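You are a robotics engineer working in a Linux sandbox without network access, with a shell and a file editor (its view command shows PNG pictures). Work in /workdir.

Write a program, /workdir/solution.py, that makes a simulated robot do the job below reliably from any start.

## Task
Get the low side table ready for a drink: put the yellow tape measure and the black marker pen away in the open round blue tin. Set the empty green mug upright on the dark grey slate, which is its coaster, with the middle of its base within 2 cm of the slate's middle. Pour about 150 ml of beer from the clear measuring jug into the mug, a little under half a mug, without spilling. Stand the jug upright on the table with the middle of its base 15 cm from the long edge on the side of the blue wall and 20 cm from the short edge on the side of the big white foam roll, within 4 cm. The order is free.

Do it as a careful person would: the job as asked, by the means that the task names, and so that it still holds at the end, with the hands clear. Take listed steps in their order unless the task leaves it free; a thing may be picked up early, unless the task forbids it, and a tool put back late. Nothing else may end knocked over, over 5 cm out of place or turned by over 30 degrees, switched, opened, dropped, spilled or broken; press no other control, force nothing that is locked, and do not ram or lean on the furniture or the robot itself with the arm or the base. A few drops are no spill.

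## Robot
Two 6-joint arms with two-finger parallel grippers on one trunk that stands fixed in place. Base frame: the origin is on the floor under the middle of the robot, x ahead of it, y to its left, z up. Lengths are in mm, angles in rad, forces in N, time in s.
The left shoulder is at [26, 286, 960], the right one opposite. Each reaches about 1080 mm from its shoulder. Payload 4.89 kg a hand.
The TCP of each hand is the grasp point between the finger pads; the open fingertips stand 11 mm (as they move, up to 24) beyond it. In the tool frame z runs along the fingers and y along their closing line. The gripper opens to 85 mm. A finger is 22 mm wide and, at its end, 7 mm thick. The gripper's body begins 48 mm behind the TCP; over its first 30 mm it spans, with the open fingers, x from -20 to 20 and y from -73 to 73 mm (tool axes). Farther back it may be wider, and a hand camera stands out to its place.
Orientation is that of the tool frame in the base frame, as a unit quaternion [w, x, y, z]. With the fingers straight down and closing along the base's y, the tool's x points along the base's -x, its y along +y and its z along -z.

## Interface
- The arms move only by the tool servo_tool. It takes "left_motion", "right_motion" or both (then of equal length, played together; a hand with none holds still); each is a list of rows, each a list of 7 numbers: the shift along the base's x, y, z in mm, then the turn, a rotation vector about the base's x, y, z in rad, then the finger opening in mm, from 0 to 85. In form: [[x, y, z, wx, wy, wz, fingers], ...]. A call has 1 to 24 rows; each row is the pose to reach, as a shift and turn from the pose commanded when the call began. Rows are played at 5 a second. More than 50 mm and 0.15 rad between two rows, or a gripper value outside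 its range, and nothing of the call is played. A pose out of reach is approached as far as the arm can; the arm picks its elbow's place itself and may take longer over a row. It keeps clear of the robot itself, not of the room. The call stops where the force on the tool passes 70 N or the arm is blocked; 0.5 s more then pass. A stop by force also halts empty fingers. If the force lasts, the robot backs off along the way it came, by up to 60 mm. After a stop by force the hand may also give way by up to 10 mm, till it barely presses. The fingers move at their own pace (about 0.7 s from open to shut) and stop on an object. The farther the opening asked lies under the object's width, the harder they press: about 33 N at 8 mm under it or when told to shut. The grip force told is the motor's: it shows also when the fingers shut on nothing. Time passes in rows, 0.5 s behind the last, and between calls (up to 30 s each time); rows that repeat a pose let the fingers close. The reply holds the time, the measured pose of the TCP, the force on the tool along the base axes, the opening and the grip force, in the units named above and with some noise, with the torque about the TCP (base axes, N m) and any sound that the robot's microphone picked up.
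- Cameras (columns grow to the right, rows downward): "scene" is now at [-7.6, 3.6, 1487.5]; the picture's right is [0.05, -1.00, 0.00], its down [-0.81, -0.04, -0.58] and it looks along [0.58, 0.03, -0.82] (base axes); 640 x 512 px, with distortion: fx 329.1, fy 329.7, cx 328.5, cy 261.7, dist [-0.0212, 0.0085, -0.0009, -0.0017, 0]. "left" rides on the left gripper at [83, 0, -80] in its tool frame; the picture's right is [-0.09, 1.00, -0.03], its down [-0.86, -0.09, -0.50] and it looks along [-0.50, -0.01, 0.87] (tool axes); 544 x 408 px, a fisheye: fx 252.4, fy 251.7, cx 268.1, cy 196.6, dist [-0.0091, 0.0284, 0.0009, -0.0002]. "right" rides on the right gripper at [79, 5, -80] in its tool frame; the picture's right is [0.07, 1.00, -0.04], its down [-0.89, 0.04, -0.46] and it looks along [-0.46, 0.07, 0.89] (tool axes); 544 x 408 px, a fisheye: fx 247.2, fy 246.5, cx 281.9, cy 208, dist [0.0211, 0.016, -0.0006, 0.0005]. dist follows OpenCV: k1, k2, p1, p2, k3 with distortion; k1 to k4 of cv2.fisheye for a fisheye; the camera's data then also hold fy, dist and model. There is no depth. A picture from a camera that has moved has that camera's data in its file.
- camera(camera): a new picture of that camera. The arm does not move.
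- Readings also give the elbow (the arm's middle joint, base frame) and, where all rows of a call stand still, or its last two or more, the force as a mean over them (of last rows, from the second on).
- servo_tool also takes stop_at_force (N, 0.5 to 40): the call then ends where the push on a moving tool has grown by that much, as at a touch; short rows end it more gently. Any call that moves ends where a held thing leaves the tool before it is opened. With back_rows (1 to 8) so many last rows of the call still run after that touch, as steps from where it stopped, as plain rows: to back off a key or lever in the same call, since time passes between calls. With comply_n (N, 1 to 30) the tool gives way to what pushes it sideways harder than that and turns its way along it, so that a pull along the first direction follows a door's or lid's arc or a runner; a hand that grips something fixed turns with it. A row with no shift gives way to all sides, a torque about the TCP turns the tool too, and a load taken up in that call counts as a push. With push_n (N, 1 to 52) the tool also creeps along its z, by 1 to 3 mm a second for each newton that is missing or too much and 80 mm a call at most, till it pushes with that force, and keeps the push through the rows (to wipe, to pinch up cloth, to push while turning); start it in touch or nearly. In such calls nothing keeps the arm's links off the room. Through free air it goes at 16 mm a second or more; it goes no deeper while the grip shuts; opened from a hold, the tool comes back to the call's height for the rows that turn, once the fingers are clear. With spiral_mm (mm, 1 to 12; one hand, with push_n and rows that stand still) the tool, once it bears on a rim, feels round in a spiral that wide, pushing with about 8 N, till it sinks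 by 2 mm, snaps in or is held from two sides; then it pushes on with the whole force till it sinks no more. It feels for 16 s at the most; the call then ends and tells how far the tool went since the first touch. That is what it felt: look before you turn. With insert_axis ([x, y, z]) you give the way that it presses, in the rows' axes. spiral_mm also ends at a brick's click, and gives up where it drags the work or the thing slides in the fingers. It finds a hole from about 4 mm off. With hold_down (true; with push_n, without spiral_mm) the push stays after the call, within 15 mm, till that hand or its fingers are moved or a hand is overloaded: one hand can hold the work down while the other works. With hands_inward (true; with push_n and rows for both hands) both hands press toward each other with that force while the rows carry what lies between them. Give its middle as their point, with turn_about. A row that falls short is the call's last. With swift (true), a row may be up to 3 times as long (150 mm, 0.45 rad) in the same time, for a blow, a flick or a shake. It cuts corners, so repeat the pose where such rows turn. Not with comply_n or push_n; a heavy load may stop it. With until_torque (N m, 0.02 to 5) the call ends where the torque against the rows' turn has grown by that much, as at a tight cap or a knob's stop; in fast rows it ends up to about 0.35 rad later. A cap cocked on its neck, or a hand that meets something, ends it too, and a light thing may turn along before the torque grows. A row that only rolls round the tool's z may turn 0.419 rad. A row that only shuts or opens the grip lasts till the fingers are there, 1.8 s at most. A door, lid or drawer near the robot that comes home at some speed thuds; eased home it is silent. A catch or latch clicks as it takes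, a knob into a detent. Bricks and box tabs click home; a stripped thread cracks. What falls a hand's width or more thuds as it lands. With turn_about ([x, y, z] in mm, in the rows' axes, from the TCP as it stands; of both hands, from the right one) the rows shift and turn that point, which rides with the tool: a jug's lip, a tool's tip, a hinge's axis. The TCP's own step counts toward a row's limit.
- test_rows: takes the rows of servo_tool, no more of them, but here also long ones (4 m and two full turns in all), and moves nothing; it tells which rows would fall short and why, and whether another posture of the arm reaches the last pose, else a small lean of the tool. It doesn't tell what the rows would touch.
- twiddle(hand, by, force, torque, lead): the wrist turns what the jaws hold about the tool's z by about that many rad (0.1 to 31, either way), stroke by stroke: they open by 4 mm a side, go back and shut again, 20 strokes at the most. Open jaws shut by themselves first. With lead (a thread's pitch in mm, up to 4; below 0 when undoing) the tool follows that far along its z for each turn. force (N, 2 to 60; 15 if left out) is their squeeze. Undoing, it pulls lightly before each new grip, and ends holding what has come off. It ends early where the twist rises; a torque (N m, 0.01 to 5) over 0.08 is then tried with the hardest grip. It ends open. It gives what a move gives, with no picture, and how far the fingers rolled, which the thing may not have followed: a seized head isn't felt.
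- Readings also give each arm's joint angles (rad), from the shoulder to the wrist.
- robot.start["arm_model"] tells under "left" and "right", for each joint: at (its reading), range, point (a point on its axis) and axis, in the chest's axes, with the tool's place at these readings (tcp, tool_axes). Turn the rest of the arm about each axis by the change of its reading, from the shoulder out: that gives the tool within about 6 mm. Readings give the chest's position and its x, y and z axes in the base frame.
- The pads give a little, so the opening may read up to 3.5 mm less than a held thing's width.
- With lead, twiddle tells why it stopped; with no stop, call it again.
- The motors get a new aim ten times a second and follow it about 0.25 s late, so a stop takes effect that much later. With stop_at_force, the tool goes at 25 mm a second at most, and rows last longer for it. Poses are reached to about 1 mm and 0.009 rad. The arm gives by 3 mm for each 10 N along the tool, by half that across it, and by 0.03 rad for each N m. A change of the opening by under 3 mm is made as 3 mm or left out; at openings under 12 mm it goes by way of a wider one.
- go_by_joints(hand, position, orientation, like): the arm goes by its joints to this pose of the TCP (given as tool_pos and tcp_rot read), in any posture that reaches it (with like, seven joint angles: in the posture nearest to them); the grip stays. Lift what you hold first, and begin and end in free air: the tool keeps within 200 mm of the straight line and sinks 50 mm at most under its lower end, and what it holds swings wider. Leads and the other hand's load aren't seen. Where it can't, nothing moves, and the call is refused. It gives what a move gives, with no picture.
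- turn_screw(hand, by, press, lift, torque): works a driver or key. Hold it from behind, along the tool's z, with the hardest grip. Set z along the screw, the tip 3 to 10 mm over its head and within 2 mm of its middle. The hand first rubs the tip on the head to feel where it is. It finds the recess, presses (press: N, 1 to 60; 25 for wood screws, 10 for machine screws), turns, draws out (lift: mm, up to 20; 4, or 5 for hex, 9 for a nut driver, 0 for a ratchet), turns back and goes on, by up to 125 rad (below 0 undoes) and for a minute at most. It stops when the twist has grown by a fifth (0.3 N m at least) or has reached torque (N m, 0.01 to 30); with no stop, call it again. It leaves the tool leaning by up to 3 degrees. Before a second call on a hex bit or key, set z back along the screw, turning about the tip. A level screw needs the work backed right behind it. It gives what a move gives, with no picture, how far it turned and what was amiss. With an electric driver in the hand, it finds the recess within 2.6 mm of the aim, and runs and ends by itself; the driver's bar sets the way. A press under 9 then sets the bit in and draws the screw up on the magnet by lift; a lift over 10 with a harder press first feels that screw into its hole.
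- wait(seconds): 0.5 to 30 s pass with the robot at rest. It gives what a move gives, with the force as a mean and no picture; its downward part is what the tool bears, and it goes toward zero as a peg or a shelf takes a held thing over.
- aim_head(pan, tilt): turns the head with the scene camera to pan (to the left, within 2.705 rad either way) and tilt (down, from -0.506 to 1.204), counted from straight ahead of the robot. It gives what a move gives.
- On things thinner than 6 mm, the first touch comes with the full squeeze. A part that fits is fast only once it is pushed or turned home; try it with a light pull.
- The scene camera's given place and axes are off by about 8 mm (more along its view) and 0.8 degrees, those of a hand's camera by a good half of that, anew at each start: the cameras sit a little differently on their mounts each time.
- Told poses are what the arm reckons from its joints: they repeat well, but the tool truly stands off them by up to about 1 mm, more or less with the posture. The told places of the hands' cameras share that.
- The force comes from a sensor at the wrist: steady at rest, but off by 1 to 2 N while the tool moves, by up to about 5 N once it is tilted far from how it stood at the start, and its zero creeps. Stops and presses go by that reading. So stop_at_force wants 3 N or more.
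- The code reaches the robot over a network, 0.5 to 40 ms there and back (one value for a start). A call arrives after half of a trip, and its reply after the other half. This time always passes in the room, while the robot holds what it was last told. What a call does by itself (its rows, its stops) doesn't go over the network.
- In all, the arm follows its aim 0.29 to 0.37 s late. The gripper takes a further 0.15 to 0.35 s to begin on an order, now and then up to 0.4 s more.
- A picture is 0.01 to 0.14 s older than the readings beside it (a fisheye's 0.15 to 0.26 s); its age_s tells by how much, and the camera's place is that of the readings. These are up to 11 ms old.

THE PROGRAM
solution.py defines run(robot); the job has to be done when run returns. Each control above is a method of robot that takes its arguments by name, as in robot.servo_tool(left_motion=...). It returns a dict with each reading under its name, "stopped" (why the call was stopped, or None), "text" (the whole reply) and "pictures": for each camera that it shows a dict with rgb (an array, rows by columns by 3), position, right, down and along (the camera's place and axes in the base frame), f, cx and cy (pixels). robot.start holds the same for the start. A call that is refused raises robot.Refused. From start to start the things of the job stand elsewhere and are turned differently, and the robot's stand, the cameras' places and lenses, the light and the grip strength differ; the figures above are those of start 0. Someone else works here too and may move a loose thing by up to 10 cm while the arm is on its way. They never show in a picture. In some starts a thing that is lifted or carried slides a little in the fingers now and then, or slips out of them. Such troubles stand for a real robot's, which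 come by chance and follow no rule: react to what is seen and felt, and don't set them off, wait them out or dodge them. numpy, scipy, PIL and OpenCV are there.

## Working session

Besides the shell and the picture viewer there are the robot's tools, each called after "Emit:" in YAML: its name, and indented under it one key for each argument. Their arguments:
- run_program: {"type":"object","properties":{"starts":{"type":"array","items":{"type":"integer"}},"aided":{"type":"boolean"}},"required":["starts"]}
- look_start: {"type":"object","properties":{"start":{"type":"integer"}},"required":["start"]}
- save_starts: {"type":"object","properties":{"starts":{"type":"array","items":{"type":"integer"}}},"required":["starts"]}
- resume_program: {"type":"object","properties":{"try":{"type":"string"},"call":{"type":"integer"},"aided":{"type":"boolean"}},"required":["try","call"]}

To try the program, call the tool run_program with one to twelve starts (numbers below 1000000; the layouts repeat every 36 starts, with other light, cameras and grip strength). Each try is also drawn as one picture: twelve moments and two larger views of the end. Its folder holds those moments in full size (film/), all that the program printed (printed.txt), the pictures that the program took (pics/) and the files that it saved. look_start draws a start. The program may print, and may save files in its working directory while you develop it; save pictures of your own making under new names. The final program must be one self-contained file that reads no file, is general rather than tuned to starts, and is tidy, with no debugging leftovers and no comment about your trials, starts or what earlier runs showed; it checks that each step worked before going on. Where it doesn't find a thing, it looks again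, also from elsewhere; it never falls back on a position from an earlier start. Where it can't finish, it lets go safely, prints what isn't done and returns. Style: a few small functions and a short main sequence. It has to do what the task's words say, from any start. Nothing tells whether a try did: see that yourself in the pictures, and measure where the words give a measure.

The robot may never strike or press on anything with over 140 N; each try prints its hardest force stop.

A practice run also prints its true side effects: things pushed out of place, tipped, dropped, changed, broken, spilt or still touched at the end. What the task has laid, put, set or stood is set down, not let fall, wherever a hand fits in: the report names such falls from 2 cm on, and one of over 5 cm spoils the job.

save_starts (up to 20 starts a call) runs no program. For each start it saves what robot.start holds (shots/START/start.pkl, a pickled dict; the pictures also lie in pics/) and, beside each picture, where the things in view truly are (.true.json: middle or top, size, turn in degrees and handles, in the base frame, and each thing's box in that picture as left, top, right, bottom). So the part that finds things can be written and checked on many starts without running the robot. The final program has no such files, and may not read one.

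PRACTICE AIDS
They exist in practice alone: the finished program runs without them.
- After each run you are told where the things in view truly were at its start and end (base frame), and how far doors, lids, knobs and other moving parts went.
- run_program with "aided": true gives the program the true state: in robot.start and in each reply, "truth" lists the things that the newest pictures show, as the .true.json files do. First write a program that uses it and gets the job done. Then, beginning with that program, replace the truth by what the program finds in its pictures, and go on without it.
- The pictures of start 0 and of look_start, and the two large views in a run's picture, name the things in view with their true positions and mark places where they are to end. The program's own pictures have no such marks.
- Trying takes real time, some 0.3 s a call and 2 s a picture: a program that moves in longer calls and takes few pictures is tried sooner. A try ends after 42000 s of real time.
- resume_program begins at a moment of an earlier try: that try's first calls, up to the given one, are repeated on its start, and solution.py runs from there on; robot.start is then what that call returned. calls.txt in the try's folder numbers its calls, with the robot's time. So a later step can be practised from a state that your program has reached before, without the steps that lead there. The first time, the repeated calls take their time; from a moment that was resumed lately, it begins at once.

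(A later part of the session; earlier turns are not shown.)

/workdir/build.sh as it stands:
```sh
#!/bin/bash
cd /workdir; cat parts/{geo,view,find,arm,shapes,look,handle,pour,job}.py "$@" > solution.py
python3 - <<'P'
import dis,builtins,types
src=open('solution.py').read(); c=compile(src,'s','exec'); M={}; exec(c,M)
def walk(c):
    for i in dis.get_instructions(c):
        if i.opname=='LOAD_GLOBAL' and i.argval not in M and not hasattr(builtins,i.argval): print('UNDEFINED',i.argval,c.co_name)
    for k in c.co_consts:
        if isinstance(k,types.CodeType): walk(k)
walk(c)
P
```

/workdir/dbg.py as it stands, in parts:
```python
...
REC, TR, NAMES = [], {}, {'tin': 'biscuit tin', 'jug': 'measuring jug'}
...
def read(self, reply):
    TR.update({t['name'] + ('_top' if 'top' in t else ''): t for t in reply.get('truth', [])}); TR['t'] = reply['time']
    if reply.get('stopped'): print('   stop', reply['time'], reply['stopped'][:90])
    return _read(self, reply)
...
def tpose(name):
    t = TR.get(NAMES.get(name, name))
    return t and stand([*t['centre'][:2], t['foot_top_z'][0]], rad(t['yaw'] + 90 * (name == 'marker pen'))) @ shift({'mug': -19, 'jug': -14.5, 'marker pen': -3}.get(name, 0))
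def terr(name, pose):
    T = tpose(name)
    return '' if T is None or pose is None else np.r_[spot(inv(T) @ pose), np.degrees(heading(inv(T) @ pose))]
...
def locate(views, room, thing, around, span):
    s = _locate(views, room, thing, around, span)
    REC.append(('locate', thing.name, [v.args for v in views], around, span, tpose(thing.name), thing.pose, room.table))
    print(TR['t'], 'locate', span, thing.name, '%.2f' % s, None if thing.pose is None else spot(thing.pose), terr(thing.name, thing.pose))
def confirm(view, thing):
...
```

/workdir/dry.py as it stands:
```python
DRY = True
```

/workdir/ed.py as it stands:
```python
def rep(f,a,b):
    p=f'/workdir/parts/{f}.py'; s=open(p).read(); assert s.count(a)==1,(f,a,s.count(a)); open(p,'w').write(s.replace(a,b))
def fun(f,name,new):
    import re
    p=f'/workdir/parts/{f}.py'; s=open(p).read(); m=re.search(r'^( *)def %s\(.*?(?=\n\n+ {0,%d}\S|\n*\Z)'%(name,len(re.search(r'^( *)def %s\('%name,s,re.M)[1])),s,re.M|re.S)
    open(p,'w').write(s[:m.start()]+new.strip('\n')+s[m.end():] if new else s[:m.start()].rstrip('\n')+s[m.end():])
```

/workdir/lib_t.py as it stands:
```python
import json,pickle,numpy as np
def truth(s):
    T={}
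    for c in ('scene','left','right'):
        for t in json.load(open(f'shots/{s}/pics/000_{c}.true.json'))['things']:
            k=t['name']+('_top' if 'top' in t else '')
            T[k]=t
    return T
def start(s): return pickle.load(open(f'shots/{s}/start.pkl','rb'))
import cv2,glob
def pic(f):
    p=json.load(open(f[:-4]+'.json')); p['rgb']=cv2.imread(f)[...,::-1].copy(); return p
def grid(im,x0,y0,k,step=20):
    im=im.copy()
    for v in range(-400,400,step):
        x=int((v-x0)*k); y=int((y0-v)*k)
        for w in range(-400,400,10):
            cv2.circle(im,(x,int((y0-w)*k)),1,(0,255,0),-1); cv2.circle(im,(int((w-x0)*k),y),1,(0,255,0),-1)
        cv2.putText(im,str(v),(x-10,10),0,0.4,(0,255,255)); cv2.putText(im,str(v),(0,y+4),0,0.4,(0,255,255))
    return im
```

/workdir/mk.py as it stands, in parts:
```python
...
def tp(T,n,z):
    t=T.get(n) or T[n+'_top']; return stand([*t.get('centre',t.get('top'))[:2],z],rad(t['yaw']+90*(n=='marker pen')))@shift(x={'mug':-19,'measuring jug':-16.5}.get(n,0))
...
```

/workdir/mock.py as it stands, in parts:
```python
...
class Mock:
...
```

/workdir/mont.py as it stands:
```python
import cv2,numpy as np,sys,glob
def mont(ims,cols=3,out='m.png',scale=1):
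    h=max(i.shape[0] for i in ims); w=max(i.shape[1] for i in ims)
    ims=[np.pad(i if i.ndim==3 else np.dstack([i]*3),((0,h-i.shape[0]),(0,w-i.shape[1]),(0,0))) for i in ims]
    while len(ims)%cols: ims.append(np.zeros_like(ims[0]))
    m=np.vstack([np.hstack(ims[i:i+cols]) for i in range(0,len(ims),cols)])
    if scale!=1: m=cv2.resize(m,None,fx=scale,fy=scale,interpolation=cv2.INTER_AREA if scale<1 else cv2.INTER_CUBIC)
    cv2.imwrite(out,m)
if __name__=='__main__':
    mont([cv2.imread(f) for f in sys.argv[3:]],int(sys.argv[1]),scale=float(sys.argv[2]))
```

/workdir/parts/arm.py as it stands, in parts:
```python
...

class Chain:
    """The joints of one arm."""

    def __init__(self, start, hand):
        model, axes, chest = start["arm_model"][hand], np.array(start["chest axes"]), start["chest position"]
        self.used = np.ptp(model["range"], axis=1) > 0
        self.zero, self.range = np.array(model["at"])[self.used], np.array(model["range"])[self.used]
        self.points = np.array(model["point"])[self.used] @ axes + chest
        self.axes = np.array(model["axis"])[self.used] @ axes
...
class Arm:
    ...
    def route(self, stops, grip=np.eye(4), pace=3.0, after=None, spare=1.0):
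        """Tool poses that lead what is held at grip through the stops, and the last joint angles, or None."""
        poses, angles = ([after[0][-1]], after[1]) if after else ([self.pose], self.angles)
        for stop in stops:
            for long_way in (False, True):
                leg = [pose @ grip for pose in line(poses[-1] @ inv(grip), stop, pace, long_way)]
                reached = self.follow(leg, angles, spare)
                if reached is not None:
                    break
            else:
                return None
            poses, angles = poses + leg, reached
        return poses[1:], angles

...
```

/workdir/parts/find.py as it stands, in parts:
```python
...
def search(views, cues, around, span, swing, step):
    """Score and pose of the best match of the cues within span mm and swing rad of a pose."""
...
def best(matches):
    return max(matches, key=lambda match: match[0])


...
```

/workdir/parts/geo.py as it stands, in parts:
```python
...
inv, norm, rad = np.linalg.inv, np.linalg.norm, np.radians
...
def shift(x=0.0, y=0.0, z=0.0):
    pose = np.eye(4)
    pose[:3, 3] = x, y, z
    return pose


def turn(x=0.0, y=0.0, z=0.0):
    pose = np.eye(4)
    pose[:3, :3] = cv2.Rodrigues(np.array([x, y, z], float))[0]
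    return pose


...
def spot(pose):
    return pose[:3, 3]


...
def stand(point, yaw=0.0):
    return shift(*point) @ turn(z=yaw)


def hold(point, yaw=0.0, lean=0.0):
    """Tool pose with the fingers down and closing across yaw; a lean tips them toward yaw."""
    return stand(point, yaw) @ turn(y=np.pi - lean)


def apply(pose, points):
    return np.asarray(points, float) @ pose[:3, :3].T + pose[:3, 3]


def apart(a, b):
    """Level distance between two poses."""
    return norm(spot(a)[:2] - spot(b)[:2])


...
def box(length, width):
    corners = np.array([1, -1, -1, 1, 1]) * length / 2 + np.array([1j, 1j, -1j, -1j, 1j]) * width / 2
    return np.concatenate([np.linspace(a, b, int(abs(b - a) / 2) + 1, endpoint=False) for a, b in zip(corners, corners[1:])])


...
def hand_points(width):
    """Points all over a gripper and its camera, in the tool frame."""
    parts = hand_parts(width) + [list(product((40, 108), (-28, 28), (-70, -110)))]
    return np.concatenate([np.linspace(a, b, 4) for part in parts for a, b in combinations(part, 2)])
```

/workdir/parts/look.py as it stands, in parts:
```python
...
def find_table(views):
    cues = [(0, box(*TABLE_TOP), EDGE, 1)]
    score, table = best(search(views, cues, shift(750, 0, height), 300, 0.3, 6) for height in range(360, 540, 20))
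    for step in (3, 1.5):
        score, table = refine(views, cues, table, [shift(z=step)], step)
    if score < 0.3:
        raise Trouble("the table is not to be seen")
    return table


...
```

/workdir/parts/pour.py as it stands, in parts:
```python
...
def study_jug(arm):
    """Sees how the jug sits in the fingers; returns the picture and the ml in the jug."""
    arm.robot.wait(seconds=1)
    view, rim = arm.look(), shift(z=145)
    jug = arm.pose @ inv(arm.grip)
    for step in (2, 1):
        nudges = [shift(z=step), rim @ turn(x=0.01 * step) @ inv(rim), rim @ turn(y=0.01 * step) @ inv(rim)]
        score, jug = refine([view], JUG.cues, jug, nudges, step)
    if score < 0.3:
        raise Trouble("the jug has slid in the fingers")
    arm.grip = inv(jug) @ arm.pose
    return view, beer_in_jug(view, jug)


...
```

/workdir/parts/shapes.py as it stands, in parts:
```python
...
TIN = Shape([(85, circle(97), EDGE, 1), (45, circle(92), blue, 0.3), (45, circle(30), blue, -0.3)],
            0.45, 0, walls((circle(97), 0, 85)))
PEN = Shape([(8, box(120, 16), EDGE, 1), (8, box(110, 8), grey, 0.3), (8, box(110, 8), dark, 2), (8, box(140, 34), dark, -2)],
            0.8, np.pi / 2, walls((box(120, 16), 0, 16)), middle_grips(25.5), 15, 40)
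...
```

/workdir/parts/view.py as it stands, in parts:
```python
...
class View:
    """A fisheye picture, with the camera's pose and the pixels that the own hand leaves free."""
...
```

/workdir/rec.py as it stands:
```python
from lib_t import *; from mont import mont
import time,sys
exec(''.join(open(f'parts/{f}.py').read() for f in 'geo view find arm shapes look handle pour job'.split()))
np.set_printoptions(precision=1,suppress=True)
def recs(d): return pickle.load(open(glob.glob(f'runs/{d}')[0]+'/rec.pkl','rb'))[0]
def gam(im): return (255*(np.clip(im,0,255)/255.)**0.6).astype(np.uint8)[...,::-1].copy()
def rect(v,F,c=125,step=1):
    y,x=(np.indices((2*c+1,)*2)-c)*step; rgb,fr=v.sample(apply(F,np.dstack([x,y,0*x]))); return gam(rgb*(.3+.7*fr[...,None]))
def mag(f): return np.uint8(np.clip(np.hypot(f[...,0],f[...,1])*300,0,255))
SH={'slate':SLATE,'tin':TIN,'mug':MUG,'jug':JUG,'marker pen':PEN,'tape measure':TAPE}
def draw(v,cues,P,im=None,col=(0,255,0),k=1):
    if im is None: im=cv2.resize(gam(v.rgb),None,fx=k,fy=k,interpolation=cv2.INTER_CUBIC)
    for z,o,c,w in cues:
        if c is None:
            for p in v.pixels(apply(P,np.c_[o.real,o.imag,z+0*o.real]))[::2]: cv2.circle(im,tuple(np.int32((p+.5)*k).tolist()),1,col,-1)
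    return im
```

View /workdir/m.png

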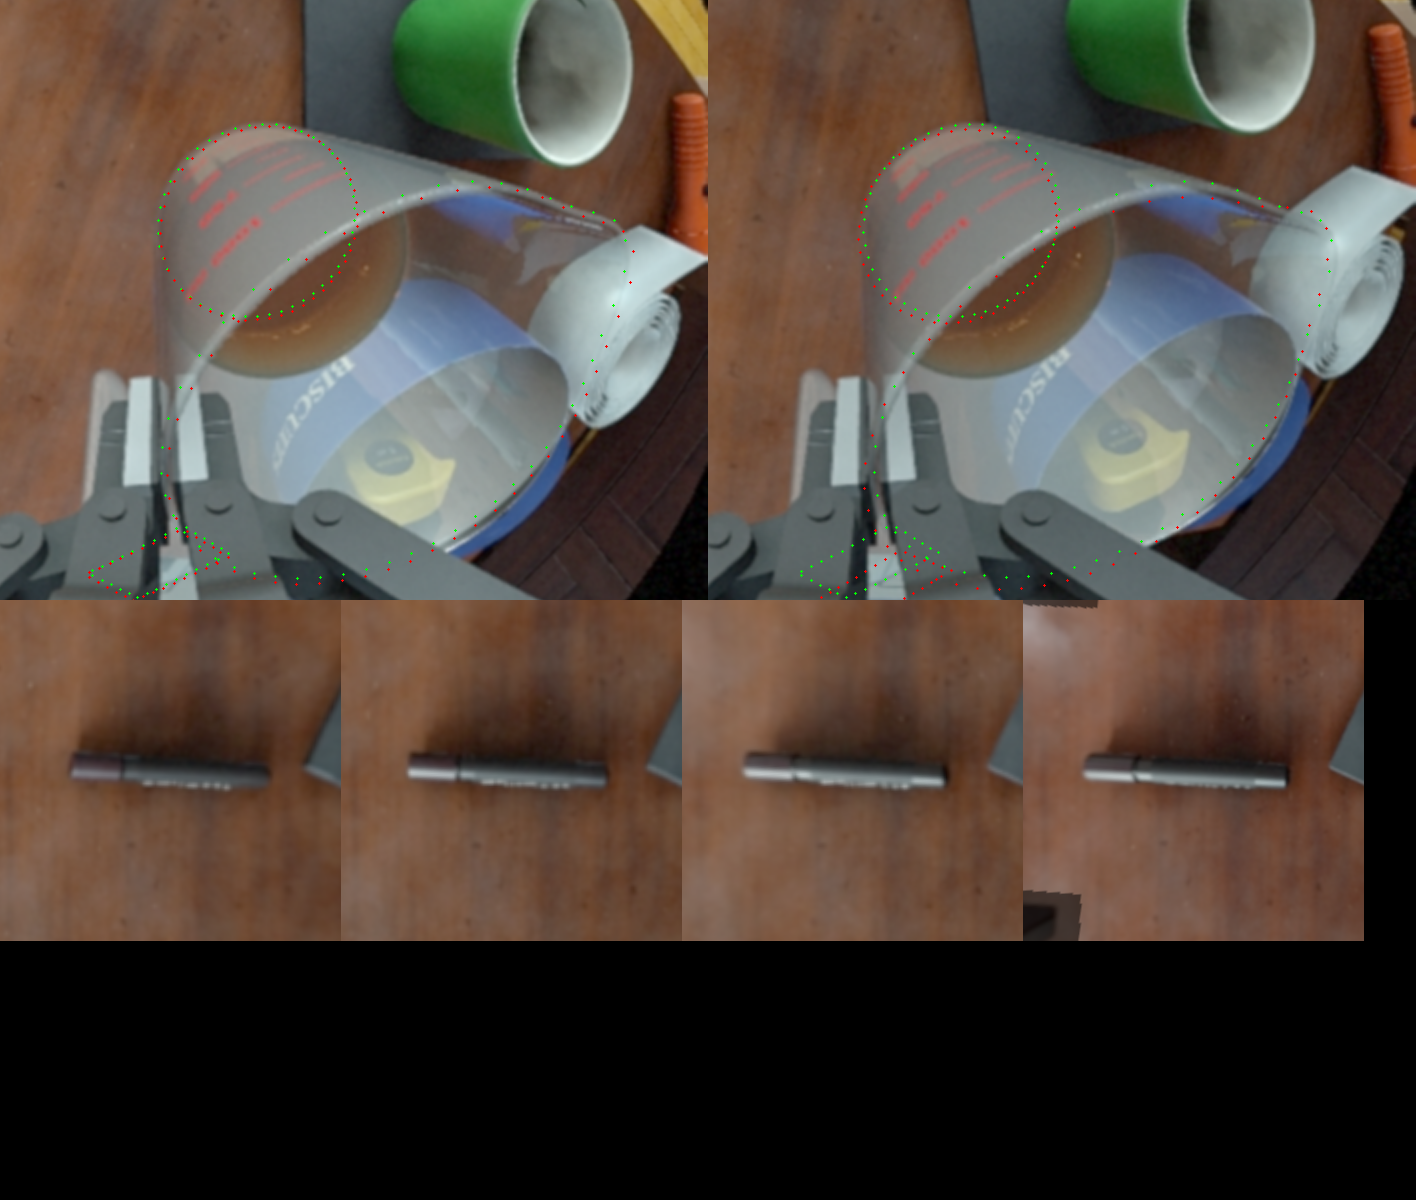

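```bash
cd /workdir && cat > t.py <<'E'
import sys; sys.argv=sys.argv[:1]
from mk import *
T=truth(33); z=T['low side table_top']['top'][2]; m=Mock(33,M); tin=tp(T,'biscuit tin',z)
tree=KDTree(apply(tin,TIN.walls)); a=m.a['right']; S=PEN; H=hand_points(27)
for lean in (-.3,-.5,-.7):
    g=hold([0,0,25.5+6*abs(lean)],0,lean)
    for sl in (-.28,):
      out=[]
      for x in (0,12,22):
       for y in (0,16):
        o=[]
        for i in (6,7,8):
            G=stand(spot(tin),i*np.pi/6)@shift(x,y,3.5+17)@turn(y=-sl)
            if a.route([G@g]): d=tree.query(apply(G@g,H))[0]; o.append((round(d.min()),i,H[d.argmin()].round().tolist()))
        if o: out.append((x,y,max(o)))
      print(lean,sl,out)
E
python3 t.py; python3 - <<'E'
import cv2,glob
from mont import mont
f=sorted(glob.glob('/workdir/runs/013_start2/film/*')); print(f)
E
```

```text
-0.3 -0.28 [(0, 0, (9, 7, [-38.0, -40.0, -78.0])), (0, 16, (7, 7, [-16.0, 61.0, -48.0])), (12, 0, (6, 7, [-16.0, -70.0, -63.0])), (12, 16, (3, 7, [-16.0, 61.0, -48.0])), (22, 0, (3, 8, [-32.0, -17.0, -68.0])), (22, 16, (1, 7, [-17.0, 50.0, -47.0]))]
-0.5 -0.28 [(0, 0, (1, 7, [-38.0, -40.0, -78.0])), (0, 16, (4, 7, [-20.0, 41.0, -75.0])), (12, 0, (3, 8, [-20.0, -41.0, -75.0])), (12, 16, (3, 7, [-17.0, -67.0, -68.0])), (22, 0, (0, 8, [-20.0, 23.0, -71.0])), (22, 16, (2, 7, [5.0, 61.0, -48.0]))]
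-0.7 -0.28 [(12, 0, (2, 7, [-32.0, -17.0, -68.0])), (22, 0, (2, 7, [-7.0, 23.0, -71.0])), (22, 16, (2, 7, [-26.0, 7.0, -58.0]))]
['/workdir/runs/013_start2/film/00_0s.png', '/workdir/runs/013_start2/film/01_22s.png', '/workdir/runs/013_start2/film/02_48s.png', '/workdir/runs/013_start2/film/03_83s.png', '/workdir/runs/013_start2/film/04_110s.png', '/workdir/runs/013_start2/film/05_154s.png', '/workdir/runs/013_start2/film/06_194s.png', '/workdir/runs/013_start2/film/07_242s.png', '/workdir/runs/013_start2/film/08_306s.png', '/workdir/runs/013_start2/film/09_360s.png', '/workdir/runs/013_start2/film/10_444s.png', '/workdir/runs/013_start2/film/11_530s.png']
```

View /workdir/runs/013_start2/film.png

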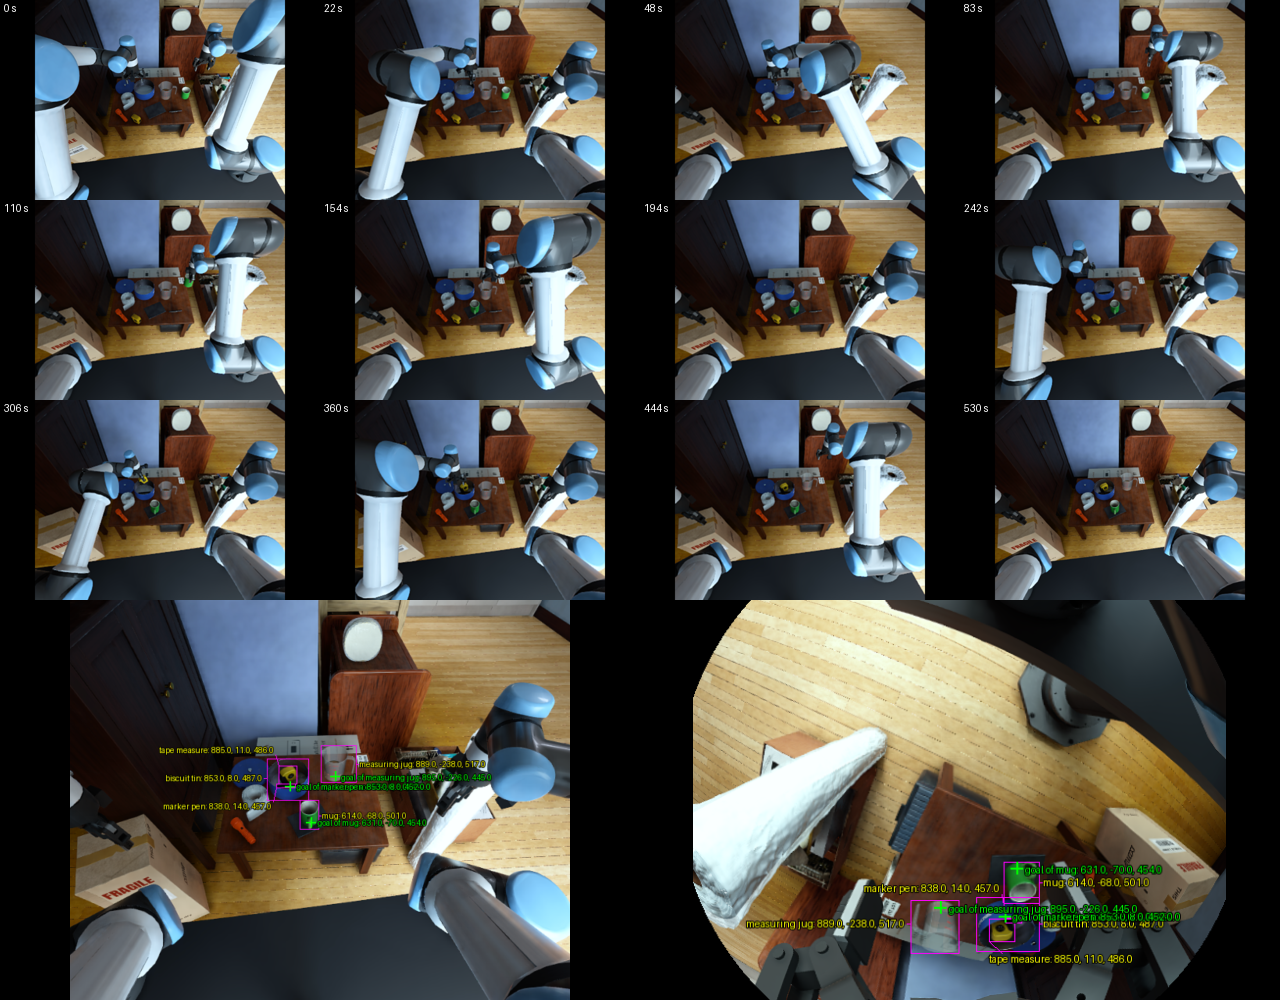

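```bash
cd /workdir && python3 - <<'E'
from ed import *
rep('arm','''        for stop in stops:
            for long_way''','''        if any(norm(spot(stop @ grip @ WRIST) - spot(self.base)) > WRIST_REACH for stop in stops):
            return None
        for stop in stops:
            for long_way''')
rep('arm','class Chain:','WRIST, WRIST_REACH = shift(z=-242), 926\n\n\nclass Chain:')
rep('shapes','(8, box(110, 8), grey, 0.3), (8, box(110, 8), dark, 2), (8, box(140, 34), dark, -2)],','(8, box(110, 8), grey, 0.6), (8, box(134, 26), grey, -0.4),\n             (8, box(110, 8), dark, 0.6), (8, box(140, 34), dark, -0.6)],')
fun('find','refine','''
def refine(views, cues, pose, nudges, step, swing):
    """Like a short search, but also off the plane: follows the nudges as long as the match gets clearly better."""
    def nearby(around):
        return search(views, cues, around, 3 * step, swing, step)

    score, pose = nearby(pose)
    for _ in range(12):
        better, nudged = best(nearby(pose @ way) for nudge in nudges for way in (nudge, inv(nudge)))
        if better < score + 0.004:
            break
        score, pose = better, nudged
    return score, pose
''')
rep('look','[shift(z=step)], step)','[shift(z=step)], step, 0.01 * step)')
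rep('pour','jug, nudges, step)','jug, nudges, step, 0)')
s=open('dbg.py').read()
s=s.replace("    print(TR['t'], 'locate'","    if thing.pose is None or tpose(thing.name) is None or norm(terr(thing.name, thing.pose)[:2]) > 7: print(TR['t'], 'locate'").replace("if reply.get('stopped'):","if reply.get('stopped') and 'as was asked' not in reply['stopped']:").replace("[:90]","[:200]")
open('dbg.py','w').write(s)
E
timeout 300 python3 mk.py 33 | cut -c1-200 | head -3; ./build.sh dbg.py dry.py; df -h /workdir | tail -1
```

```text
33 147s cpu, sim 1028s mug:r0 mar:r17 tap:r0 tap:r0 tap:r0 
   put_tape_away: the tape measure does not stay at its place @put_tape_away:790>put_in_tin:782 tap:r0 tap:r0 tap:r0 
   put_tape_away: the tape measure does not stay at its place @put_tape_away:790>put_in_tin:782 tap:r0 tap:r0 tap:r0 
/dev/vda        252G  1.8G   80G   3% /
```

Emit:
run_program:
  starts: [12,33,8,18,34,22]
  aided: true

```text
start 12: the program ran to its end; ended at 613 s after 348 calls; force stops 0; side effects: none; picture: runs/014_start12/film.png
truly, at the start (base frame, mm): tape measure middle [636.0, 220.0, 474.0], turned 179.0 degrees; biscuit tin middle [800.0, 125.0, 479.0], turned -3.0 degrees; marker pen middle [548.0, -138.0, 445.0], turned -3.0 degrees; mug middle [684.0, -269.0, 484.0], turned -3.0 degrees; slate top [550.0, 87.0, 446.0], turned 169.0 degrees; measuring jug middle [763.0, -77.0, 509.0], turned 18.0 degrees; low side table top [727.0, 59.0, 437.0], turned -3.0 degrees; dark cabinet left door middle [783.0, 598.0, 824.0], turned to 0.0 degrees (shut 0.0, open 100.0); tape measure lock middle [681.0, 219.0, 477.0], slid to 0.1 (shut 0.0, open 8.0); plastic strip coil middle [677.0, 309.0, 477.0], turned 48.0 degrees;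 torch button middle [520.0, 355.0, 474.0], slid to -0.0 (shut 0.0, open 2.0); packing foam roll middle [512.0, -592.0, 438.0], turned -3.0 degrees; marker cap middle [548.0, -186.0, 446.0], turned -3.0 degrees; orange torch middle [524.0, 349.0, 457.0], turned 122.0 degrees
truly, at the end (base frame, mm): tape measure middle [773.0, 130.0, 478.0], turned 89.0 degrees; biscuit tin middle [800.0, 125.0, 479.0], turned -3.0 degrees; mug middle [533.0, 87.0, 493.0], turned -180.0 degrees; slate top [550.0, 87.0, 446.0], turned 169.0 degrees; measuring jug middle [860.0, -107.0, 509.0], turned -7.0 degrees; low side table top [727.0, 59.0, 437.0], turned -3.0 degrees
truly, parts that move: dark cabinet left door turns from 0 (shut) to 100 (open) degrees: 0 at the start, 0 to 0 on the way, 0 at the end; tape measure lock slides from 0 (shut) to 8 (open) mm: 0.1 at the start, 0.1 to 0.1 on the way, 0.1 at the end; torch button slides from 0 (shut) to 2 (open) mm: -0 at the start, -0 to -0 on the way, -0 at the end; kitchen spray trigger turns from 0 (shut) to 19 (open) degrees: -0 at the start, -0 to -0 on the way, -0 at the end; tool case lid turns from 0 (shut) to 105 (open) degrees: -0 at the start, -0 to -0 on the way, -0 at the end; dark cabinet right door turns from 0 (shut) to 100 (open) degrees: 0 at the start, 0 to 0 on the way, 0 at the end; measuring tape slides from 0 (shut) to 204 (open) mm: -0 at the start, -0 to -0 on the way, -0 at the end
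set_mug_on_slate: the mug has been moved
165.3 PICK mug right lean 0 w 6.4
193.0 SET [-0.2 -0.2  0.3] w 6.4
287.1 PICK marker pen left lean 0 w 14.8
305.1 SET [-0.2 -0.4  0.6] w 14.8
369.6 PICK tape measure left lean 0 w 38.0
386.5 SET [ 0.2 -0.   0.7] w 38.0
475.6 PICK jug right lean 4 w 3.6
486.5 study ml 355 lip [0. 0. 1.] [-1.1  0.   0. ] 0
486.5 TIP 52.1 65.1 side -60
497.8 study ml 349 lip [-2.   1.  -3.5] [ 0.  -1.1  0. ] 1
505.9 SET [-0.1 -0.2  5.2] w 2.8
done: set mug on slate
done: put pen away
done: put tape away
done: pour beer
done: stand jug aside
done: make way

start 33: the program ran to its end; ended at 795 s after 470 calls; force stops 0; side effects: none; picture: runs/014_start33/film.png
truly, at the start (base frame, mm): tape measure middle [601.0, 70.0, 485.0], turned -50.0 degrees; biscuit tin middle [949.0, -32.0, 490.0], turned 171.0 degrees; marker pen middle [573.0, -253.0, 456.0], turned -6.0 degrees; mug middle [627.0, -380.0, 495.0], turned -6.0 degrees; slate top [608.0, -122.0, 457.0], turned -1.0 degrees; measuring jug middle [784.0, -270.0, 520.0], turned -6.0 degrees; low side table top [761.0, -66.0, 448.0], turned -6.0 degrees; tape measure lock middle [573.0, 104.0, 488.0], slid to 0.1 (shut 0.0, open 8.0); torch button middle [571.0, 222.0, 485.0], slid to -0.0 (shut 0.0, open 2.0); plastic strip coil middle [699.0, 153.0, 484.0], turned -29.0 degrees; orange torch middle [567.0, 216.0, 467.0], turned 61.0 degrees; marker cap middle [570.0, -301.0, 456.0], turned -6.0 degrees; slate middle [608.0, -122.0, 452.0], turned -1.0 degrees; packing foam roll middle [512.0, -705.0, 439.0], turned -6.0 degrees
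truly, at the end (base frame, mm): tape measure middle [972.0, -49.0, 489.0], turned -141.0 degrees; biscuit tin middle [949.0, -32.0, 490.0], turned 171.0 degrees; marker pen middle [934.0, -21.0, 460.0], turned -36.0 degrees; mug middle [591.0, -121.0, 504.0], turned 176.0 degrees; slate top [608.0, -122.0, 457.0], turned -1.0 degrees; measuring jug middle [887.0, -242.0, 520.0], turned -10.0 degrees; low side table top [761.0, -66.0, 448.0], turned -6.0 degrees
truly, parts that move: tape measure lock slides from 0 (shut) to 8 (open) mm: 0.1 at the start, 0.1 to 0.3 on the way, 0.3 at the end; torch button slides from 0 (shut) to 2 (open) mm: -0 at the start, -0 to -0 on the way, -0 at the end; dark cabinet left door turns from 0 (shut) to 100 (open) degrees: 0 at the start, 0 to 0 on the way, 0 at the end; tool case lid turns from 0 (shut) to 105 (open) degrees: -0 at the start, -0 to -0 on the way, -0 at the end; receiver carton flap turns from 0 (shut) to 150 (open) degrees: 15.9 at the start, 15.9 to 15.9 on the way, 15.9 at the end
112.2 PICK mug right lean 0 w 6.4
131.1 SET [ 0.7 -0.1  0.9] w 6.4
208.8 PICK marker pen right lean 17 w 14.8
226.8 SET [ 0.8  0.3 -1. ] w 14.8
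317.6 PICK tape measure right lean 17 w 38.0
335.7 SET [ 0.   0.7 -1.7] w 38.0
424.7 PICK jug right lean 4 w 3.6
430.8 study ml 351 lip [-2.  1. -0.] [-1.1  0.  -0. ] 0
pour_beer: the mug has been moved
438.8 SET [0.6 0.2 0.6] w 3.6
497.3 PICK jug right lean 4 w 3.6
503.1 study ml 357 lip [-2.  2. -2.] [-1.1  0.  -0. ] 0
pour_beer: the mug has been moved
510.9 SET [ 0.2  1.2 -1.2] w 3.6
570.4 PICK jug right lean 4 w 3.6
576.1 study ml 359 lip [-2.  2. -2.] [-1.1 -0.   0. ] 0
pour_beer: the mug has been moved
584.3 SET [ 0.2  0.4 -1.3] w 3.6
643.4 PICK jug right lean 4 w 3.6
649.5 study ml 357 lip [-2.  2. -2.] [-1.1  0.   0. ] 0
pour_beer: the mug has been moved
657.2 SET [-0.   1.4 -0.8] w 3.6
690.5 PICK jug right lean 4 w 3.2
696.0 SET [0.5 0.5 0.4] w 3.2
done: set mug on slate
done: put pen away
done: put tape away
NOT DONE: pour beer
done: stand jug aside
done: make way

start 8: the program ran to its end; ended at 922 s after 513 calls; force stops 0; side effects: none; picture: runs/014_start8/film.png
truly, at the start (base frame, mm): tape measure middle [574.0, 227.0, 471.0], turned 67.0 degrees; biscuit tin middle [872.0, 109.0, 476.0], turned -3.0 degrees; marker pen middle [619.0, -153.0, 442.0], turned -3.0 degrees; mug middle [856.0, -129.0, 481.0], turned -3.0 degrees; slate top [596.0, 39.0, 443.0], turned 31.0 degrees; measuring jug middle [998.0, -158.0, 506.0], turned -98.0 degrees; low side table top [798.0, 43.0, 434.0], turned -3.0 degrees; plastic strip coil middle [710.0, 251.0, 476.0], turned -25.0 degrees; marker cap middle [619.0, -201.0, 443.0], turned -3.0 degrees; tape measure lock middle [557.0, 186.0, 474.0], slid to 0.1 (shut 0.0, open 8.0); torch button middle [617.0, 359.0, 471.0], slid to -0.0 (shut 0.0, open 2.0); measuring tape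 middle [569.0, 215.0, 440.0], slid to -0.0 (shut 0.0, open 204.0); packing foam roll middle [580.0, -607.0, 445.0], turned -3.0 degrees; orange torch middle [617.0, 353.0, 454.0], turned 87.0 degrees; slate middle [596.0, 39.0, 438.0], turned 31.0 degrees; dark cabinet left door middle [858.0, 581.0, 821.0], turned to 0.0 degrees (shut 0.0, open 100.0)
truly, at the end (base frame, mm): tape measure middle [901.0, 127.0, 475.0], turned 96.0 degrees; biscuit tin middle [873.0, 109.0, 476.0], turned -3.0 degrees; marker pen middle [857.0, 114.0, 446.0], turned -2.0 degrees; mug middle [580.0, 39.0, 490.0], turned 175.0 degrees; slate top [596.0, 39.0, 443.0], turned 31.0 degrees; measuring jug middle [912.0, -142.0, 506.0], turned -109.0 degrees; low side table top [798.0, 43.0, 434.0], turned -3.0 degrees
truly, parts that move: tape measure lock slides from 0 (shut) to 8 (open) mm: 0.1 at the start, 0.1 to 0.3 on the way, 0.3 at the end; torch button slides from 0 (shut) to 2 (open) mm: -0 at the start, -0 to -0 on the way, -0 at the end; measuring tape slides from 0 (shut) to 204 (open) mm: -0 at the start, -0 to -0 on the way, -0 at the end; dark cabinet left door turns from 0 (shut) to 100 (open) degrees: 0 at the start, 0 to 0 on the way, 0 at the end; tool case lid turns from 0 (shut) to 105 (open) degrees: -0 at the start, -0 to -0 on the way, -0 at the end; dark cabinet right door turns from 0 (shut) to 100 (open) degrees: 0 at the start, 0 to 0 on the way, 0 at the end
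set_mug_on_slate: the fingers missed the mug
159.0 PICK mug right lean 0 w 6.5
182.0 SET [ 0.1 -0.2  0.6] w 6.5
262.6 PICK marker pen left lean 0 w 15.0
276.7 SET [0.3 0.4 0.2] w 15.0
345.6 PICK tape measure left lean 0 w 38.1
359.5 SET [-0.7 -0.2 -1.5] w 38.1
450.8 PICK jug right lean 15 w 4.4
461.6 study ml 349 lip [ 3.  1. -0.] [-0.  0.  0.] 0
pour_beer: the mug has been moved
474.2 SET [-0.6 -0.1  0.3] w 4.4
547.4 PICK jug right lean 15 w 4.8
558.2 study ml 351 lip [ 3.  -0.  -1.4] [-0.  -1.1  0. ] 1
pour_beer: the mug has been moved
571.8 SET [-0.2 -0.2  1. ] w 4.8
646.8 PICK jug right lean 15 w 4.4
657.7 study ml 359 lip [ 4. -4. -1.] [1.7 0.  0. ] 1
pour_beer: the mug has been moved
672.3 SET [ 1.   0.6 -0.6] w 4.4
747.6 PICK jug right lean 15 w 4.4
759.0 study ml 357 lip [ 6. -3. -2.] [ 1.1 -0.  -0. ] 2
pour_beer: the mug has been moved
773.4 SET [-0.3 -0.5 -1.9] w 4.4
808.3 PICK jug right lean 15 w 4.4
813.7 SET [-0.1 -0.   0.3] w 4.8
done: set mug on slate
done: put pen away
done: put tape away
NOT DONE: pour beer
done: stand jug aside
done: make way

start 18: the program ran to its end; ended at 894 s after 511 calls; force stops 0; side effects: none; picture: runs/014_start18/film.png
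truly, at the start (base frame, mm): tape measure middle [652.0, 120.0, 483.0], turned -19.0 degrees; biscuit tin middle [846.0, 29.0, 489.0], turned -4.0 degrees; marker pen middle [591.0, -230.0, 454.0], turned -4.0 degrees; mug middle [776.0, -349.0, 494.0], turned -4.0 degrees; slate top [562.0, -35.0, 455.0], turned 30.0 degrees; measuring jug middle [970.0, -224.0, 519.0], turned 68.0 degrees; low side table top [772.0, -36.0, 446.0], turned -4.0 degrees; tape measure lock middle [610.0, 134.0, 486.0], slid to 0.1 (shut 0.0, open 8.0); plastic strip coil middle [731.0, 211.0, 485.0], turned 37.0 degrees; slate middle [562.0, -35.0, 451.0], turned 30.0 degrees; orange torch middle [572.0, 261.0, 466.0], turned 67.0 degrees; packing foam roll middle [548.0, -684.0, 451.0], turned -4.0 degrees
truly, at the end (base frame, mm): tape measure middle [875.0, 46.0, 487.0], turned 102.0 degrees; biscuit tin middle [847.0, 29.0, 489.0], turned -4.0 degrees; marker pen middle [828.0, 34.0, 458.0], turned -2.0 degrees; mug middle [543.0, -35.0, 503.0], turned 179.0 degrees; slate top [562.0, -35.0, 455.0], turned 30.0 degrees; measuring jug middle [889.0, -188.0, 519.0], turned 93.0 degrees; low side table top [772.0, -36.0, 446.0], turned -4.0 degrees
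truly, parts that move: tape measure lock slides from 0 (shut) to 8 (open) mm: 0.1 at the start, 0.1 to 0.4 on the way, 0.4 at the end; dark cabinet left door turns from 0 (shut) to 100 (open) degrees: 0 at the start, 0 to 0 on the way, 0 at the end; torch button slides from 0 (shut) to 2 (open) mm: -0 at the start, -0 to -0 on the way, -0 at the end; tool case lid turns from 0 (shut) to 105 (open) degrees: -0 at the start, -0 to -0 on the way, -0 at the end; kitchen spray trigger turns from 0 (shut) to 19 (open) degrees: -0 at the start, -0 to -0 on the way, -0 at the end; measuring tape slides from 0 (shut) to 204 (open) mm: -0 at the start, -0 to -0 on the way, -0 at the end; receiver carton flap turns from 0 (shut) to 150 (open) degrees: 17.3 at the start, 17.3 to 17.3 on the way, 17.3 at the end; dark cabinet right door turns from 0 (shut) to 100 (open) degrees: 0 at the start, 0 to 0 on the way, 0 at the end
111.5 PICK mug right lean 0 w 6.4
130.2 SET [0.1 0.3 1.6] w 6.4
209.2 PICK marker pen left lean 0 w 14.8
223.2 SET [ 0.2 -0.1  0.5] w 14.8
287.5 PICK tape measure left lean 0 w 37.9
307.0 SET [ 0.1 -0.  -1.8] w 37.9
400.4 PICK jug right lean 4 w 5.2
407.6 SET [-0.2  1.   0.2] w 5.2
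446.2 PICK jug right lean 4 w 4.1
457.0 study ml 349 lip [ 0. -2. -1.] [-0.6  0.   0. ] 1
pour_beer: the mug has been moved
470.1 SET [ 0.8  0.6 -0.4] w 4.1
535.2 PICK jug right lean 4 w 4.3
546.0 study ml 351 lip [-1.  -1.  -2.4] [-1.1 -1.1  0. ] 1
pour_beer: the mug has been moved
559.3 SET [-0.7 -0.7  1. ] w 4.1
624.4 PICK jug right lean 4 w 4.1
635.0 study ml 351 lip [-2. -1. -1.] [-1.1 -0.   0. ] 1
pour_beer: the mug has been moved
648.0 SET [ 0.1 -0.4 -0.3] w 4.1
713.5 PICK jug right lean 4 w 3.6
724.4 study ml 343 lip [-2.  -1.  -2.7] [-0.6 -0.6  0. ] 1
pour_beer: the mug has been moved
737.5 SET [-0.1 -0.5 -1. ] w 3.6
777.1 PICK jug right lean 4 w 4.3
783.8 SET [ 0.5 -0.3 -0.1] w 4.3
done: set mug on slate
done: put pen away
done: put tape away
NOT DONE: pour beer
done: stand jug aside
done: make way

start 34: the program ran to its end; ended at 604 s after 344 calls; force stops 0; side effects: none; picture: runs/014_start34/film.png
truly, at the start (base frame, mm): tape measure middle [479.0, 301.0, 482.0], turned -60.0 degrees; biscuit tin middle [817.0, 251.0, 487.0], turned 6.0 degrees; marker pen middle [610.0, -49.0, 453.0], turned 6.0 degrees; mug middle [698.0, 22.0, 492.0], turned 6.0 degrees; slate top [573.0, 164.0, 454.0], turned -92.0 degrees; measuring jug middle [869.0, -41.0, 517.0], turned 98.0 degrees; low side table top [755.0, 174.0, 445.0], turned 6.0 degrees; plastic strip coil middle [664.0, 395.0, 481.0], turned 11.0 degrees; dark cabinet left door middle [725.0, 715.0, 831.0], turned to 0.0 degrees (shut 0.0, open 100.0); torch button middle [491.0, 459.0, 482.0], slid to -0.0 (shut 0.0, open 2.0); orange torch middle [493.0, 452.0, 464.0], turned 104.0 degrees; tape measure lock middle [457.0, 340.0, 485.0], slid to 0.1 (shut 0.0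, open 8.0); marker cap middle [618.0, -96.0, 453.0], turned 6.0 degrees; lid middle [876.0, 458.0, 461.0], turned 6.0 degrees; slate middle [573.0, 164.0, 449.0], turned -92.0 degrees
truly, at the end (base frame, mm): tape measure middle [788.0, 251.0, 486.0], turned -91.0 degrees; biscuit tin middle [817.0, 251.0, 487.0], turned 6.0 degrees; mug middle [555.0, 162.0, 501.0], turned -173.0 degrees; slate top [573.0, 164.0, 454.0], turned -92.0 degrees; measuring jug middle [889.0, 39.0, 517.0], turned 166.0 degrees; low side table top [755.0, 174.0, 445.0], turned 6.0 degrees
truly, parts that move: dark cabinet left door turns from 0 (shut) to 100 (open) degrees: 0 at the start, 0 to 0 on the way, 0 at the end; torch button slides from 0 (shut) to 2 (open) mm: -0 at the start, -0 to -0 on the way, -0 at the end; tape measure lock slides from 0 (shut) to 8 (open) mm: 0.1 at the start, 0.1 to 0.1 on the way, 0.1 at the end; tool case lid turns from 0 (shut) to 105 (open) degrees: -0 at the start, -0 to -0 on the way, -0 at the end; dark cabinet right door turns from 0 (shut) to 100 (open) degrees: 0 at the start, 0 to 0 on the way, 0 at the end; measuring tape slides from 0 (shut) to 204 (open) mm: -0 at the start, -0 to -0 on the way, -0 at the end
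48.6 locate 370 tape measure 1.12 [476.3 307.9 446. ] [-7.4  1.1  1.  -3.8]
113.4 PICK mug left lean 0 w 6.3
131.9 SET [-0.4  0.1  1. ] w 6.3
217.3 PICK marker pen left lean 0 w 14.7
231.7 SET [0.2 0.  0.3] w 14.7
299.1 PICK tape measure left lean 0 w 38.4
312.7 SET [ 0.2 -0.1  0.4] w 38.0
404.2 PICK jug right lean 4 w 3.1
409.9 SET [-0.  -0.3  7.4] w 2.7
451.2 PICK jug right lean 15 w 4.0
465.5 study ml 349 lip [-0. -2.  1.] [0. 0. 0.] 1
465.5 TIP 52.3 65.4 side -45
476.9 study ml 343 lip [-5.  1. -4.] [-2.9 -0.  -0. ] 4
493.5 SET [-0.7  0.4  4.2] w 3.1
done: set mug on slate
done: put pen away
done: put tape away
done: pour beer
done: stand jug aside
done: make way

start 22: the program ran to its end; ended at 582 s after 320 calls; force stops 0; side effects: none; picture: runs/014_start22/film.png
truly, at the start (base frame, mm): tape measure middle [498.0, 187.0, 477.0], turned 86.0 degrees; biscuit tin middle [871.0, 75.0, 483.0], turned 93.0 degrees; marker pen middle [569.0, -177.0, 448.0], turned 1.0 degrees; mug middle [668.0, -292.0, 488.0], turned 1.0 degrees; slate top [581.0, 57.0, 449.0], turned -152.0 degrees; measuring jug middle [781.0, -169.0, 513.0], turned 1.0 degrees; low side table top [735.0, 30.0, 440.0], turned 1.0 degrees; plastic strip coil middle [611.0, 271.0, 481.0], turned -38.0 degrees; tape measure lock middle [494.0, 143.0, 480.0], slid to 0.1 (shut 0.0, open 8.0); slate middle [581.0, 57.0, 445.0], turned -152.0 degrees; marker cap middle [572.0, -225.0, 449.0], turned 1.0 degrees; measuring tape middle [497.0, 174.0, 446.0], slid to -0.0 (shut 0.0, open 204.0); torch button middle [512.0, 336.0, 478.0], slid to -0.0 (shut 0.0, open 2.0); orange torch middle [513.0, 329.0, 460.0], turned 99.0 degrees; packing foam roll middle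 [562.0, -633.0, 453.0], turned 1.0 degrees; lid middle [882.0, 302.0, 457.0], turned 1.0 degrees
truly, at the end (base frame, mm): tape measure middle [908.0, 64.0, 481.0], turned -64.0 degrees; biscuit tin middle [871.0, 75.0, 483.0], turned 93.0 degrees; marker pen middle [853.0, 79.0, 452.0], turned 1.0 degrees; mug middle [563.0, 57.0, 497.0], turned -178.0 degrees; slate top [581.0, 57.0, 449.0], turned -152.0 degrees; measuring jug middle [878.0, -137.0, 513.0], turned -30.0 degrees; low side table top [735.0, 30.0, 440.0], turned 1.0 degrees
truly, parts that move: tape measure lock slides from 0 (shut) to 8 (open) mm: 0.1 at the start, 0.1 to 0.1 on the way, 0.1 at the end; measuring tape slides from 0 (shut) to 204 (open) mm: -0 at the start, -0 to -0 on the way, -0 at the end; torch button slides from 0 (shut) to 2 (open) mm: -0 at the start, -0 to -0 on the way, -0 at the end; dark cabinet left door turns from 0 (shut) to 100 (open) degrees: 0 at the start, 0 to 0 on the way, 0 at the end; tool case lid turns from 0 (shut) to 105 (open) degrees: -0 at the start, -0 to -0 on the way, -0 at the end; kitchen spray trigger turns from 0 (shut) to 19 (open) degrees: -0 at the start, -0 to -0 on the way, -0 at the end; receiver carton flap turns from 0 (shut) to 150 (open) degrees: 15.9 at the start, 15.9 to 15.9 on the way, 15.9 at the end; dark cabinet right door turns from 0 (shut) to 100 (open) degrees: 0 at the start, 0 to 0 on the way, 0 at the end
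114.8 PICK mug right lean 0 w 6.3
144.0 SET [-0.1  0.1  0.4] w 6.3
229.2 PICK marker pen left lean 0 w 14.7
244.0 SET [0.  0.2 0.3] w 14.7
319.0 PICK tape measure left lean 17 w 38.1
345.2 SET [ 0.4 -0.6  0.4] w 38.1
440.6 PICK jug right lean 4 w 3.9
451.1 study ml 347 lip [-2.   1.  -1.5] [-0.6 -1.1 -0. ] 0
451.1 TIP 52.4 65.5 side -75
462.7 study ml 347 lip [-1.  0.  0.] [-0.  0.  0.] 1
470.1 SET [-0.4  0.4  1.2] w 3.6
done: set mug on slate
done: put pen away
done: put tape away
done: pour beer
done: stand jug aside
done: make way
```

```bash
cd /workdir; cat > t.py <<'E'
from rec import *
ims=[]
for n in (12,33,8,18,34,22):
    R=recs(f'014_start{n}'); k=0; out=[]
    for i,r in enumerate(R):
        if r[0]=='confirm':
            v=View(*r[2][0]); S=SH[r[1]]; pre=R[i-1][0]=='study'
            if r[1]=='jug' and k: continue
            if pre:
                k+=1
                if k>1: continue
            here,_=search([v],S.cues,r[3],4,min(S.swing,.1),2); a,P=search([v],S.cues,r[3],120,S.swing,2)
            out.append('%s%s %.2f/%.2f d%.0f true%.0f'%(r[1][:3],'*'*pre,here,a,apart(P,r[3]),apart(r[5],r[3])))
            if pre or (n in (8,12) and len(out)==1): ims.append(draw(v,S.cues,r[3],draw(v,S.cues,P,col=(0,0,255))))
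    print(n,' | '.join(out))
    if n in (8,12): print([(r[0],spot(r[5])) for r in R if r[1]=='mug'][:5])
mont(ims,3,scale=.9)
E
python3 t.py; sed -n 50,62p runs/014_start8/calls.txt
```

```text
12 mug 0.22/1.01 d61 true57 | mug 0.99/0.99 d3 true4 | sla 0.83/0.83 d2 true1 | mar 1.02/1.02 d3 true1 | tin 0.61/0.61 d2 true2 | tap 1.35/1.36 d0 true5 | tin 0.52/0.52 d2 true3 | jug 0.66/0.67 d4 true2 | mug* 1.05/1.06 d2 true2
[('locate', array([ 665., -268.,  437.])), ('locate', array([ 665., -268.,  437.])), ('confirm', array([ 708. , -226.7,  437. ])), ('locate', array([ 708. , -226.7,  437. ])), ('confirm', array([ 708. , -226.7,  437. ]))]
33 mug 0.93/0.96 d2 true2 | sla 0.75/0.75 d0 true2 | mar 1.02/1.02 d3 true2 | tin 0.42/0.41 d4 true3 | tap 1.42/1.42 d2 true3 | tin 0.39/0.39 d2 true3 | jug 0.72/0.72 d0 true1 | mug* 0.77/0.97 d3 true3
8 mug 1.03/1.06 d2 true4 | mug 1.00/1.00 d2 true3 | sla 0.89/0.89 d2 true1 | mar 1.05/1.09 d3 true2 | tin 0.55/0.55 d2 true1 | tap 1.41/1.41 d3 true4 | tin 0.57/0.57 d2 true3 | jug 0.60/0.60 d0 true1 | mug* 0.58/0.82 d75 true1
[('locate', array([ 837., -128.,  434.])), ('locate', array([ 837., -128.,  434.])), ('confirm', array([ 837., -128.,  434.])), ('locate', array([839.3, -39.4, 434. ])), ('confirm', array([839.3, -39.4, 434. ]))]
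18 mug 1.01/1.02 d3 true0 | sla 0.77/0.78 d6 true4 | mar 0.96/0.98 d3 true3 | tin 0.55/0.55 d4 true3 | tap 1.40/1.40 d2 true3 | tin 0.56/0.56 d0 true1 | jug 0.59/0.60 d3 true3 | jug 0.64/0.64 d3 true3 | mug* 0.70/0.91 d4 true2
34 mug 0.99/1.01 d2 true3 | sla 0.67/0.67 d4 true2 | mar 0.97/0.97 d3 true1 | tin 0.54/0.54 d2 true2 | tap 1.31/1.33 d2 true2 | tin 0.55/0.55 d2 true2 | jug 0.53/0.54 d2 true1 | jug 0.63/0.63 d2 true1 | mug* 0.98/1.12 d0 true2
22 mug 0.96/0.96 d2 true3 | sla 0.92/0.92 d2 true2 | mar 1.04/1.04 d3 true1 | tin 0.52/0.52 d2 true3 | tap 1.41/1.41 d3 true3 | tin 0.45/0.45 d3 true2 | jug 0.71/0.71 d3 true3 | mug* 1.19/1.22 d2 true3
50 110.0 s servo_tool
51 112.0 s servo_tool
52 112.8 s servo_tool
53 115.3 s servo_tool
54 121.1 s servo_tool
55 122.2 s wait
56 122.2 s camera
57 124.0 s servo_tool
58 125.1 s wait
59 125.1 s camera
60 127.0 s servo_tool
61 128.0 s wait
62 128.0 s camera
```

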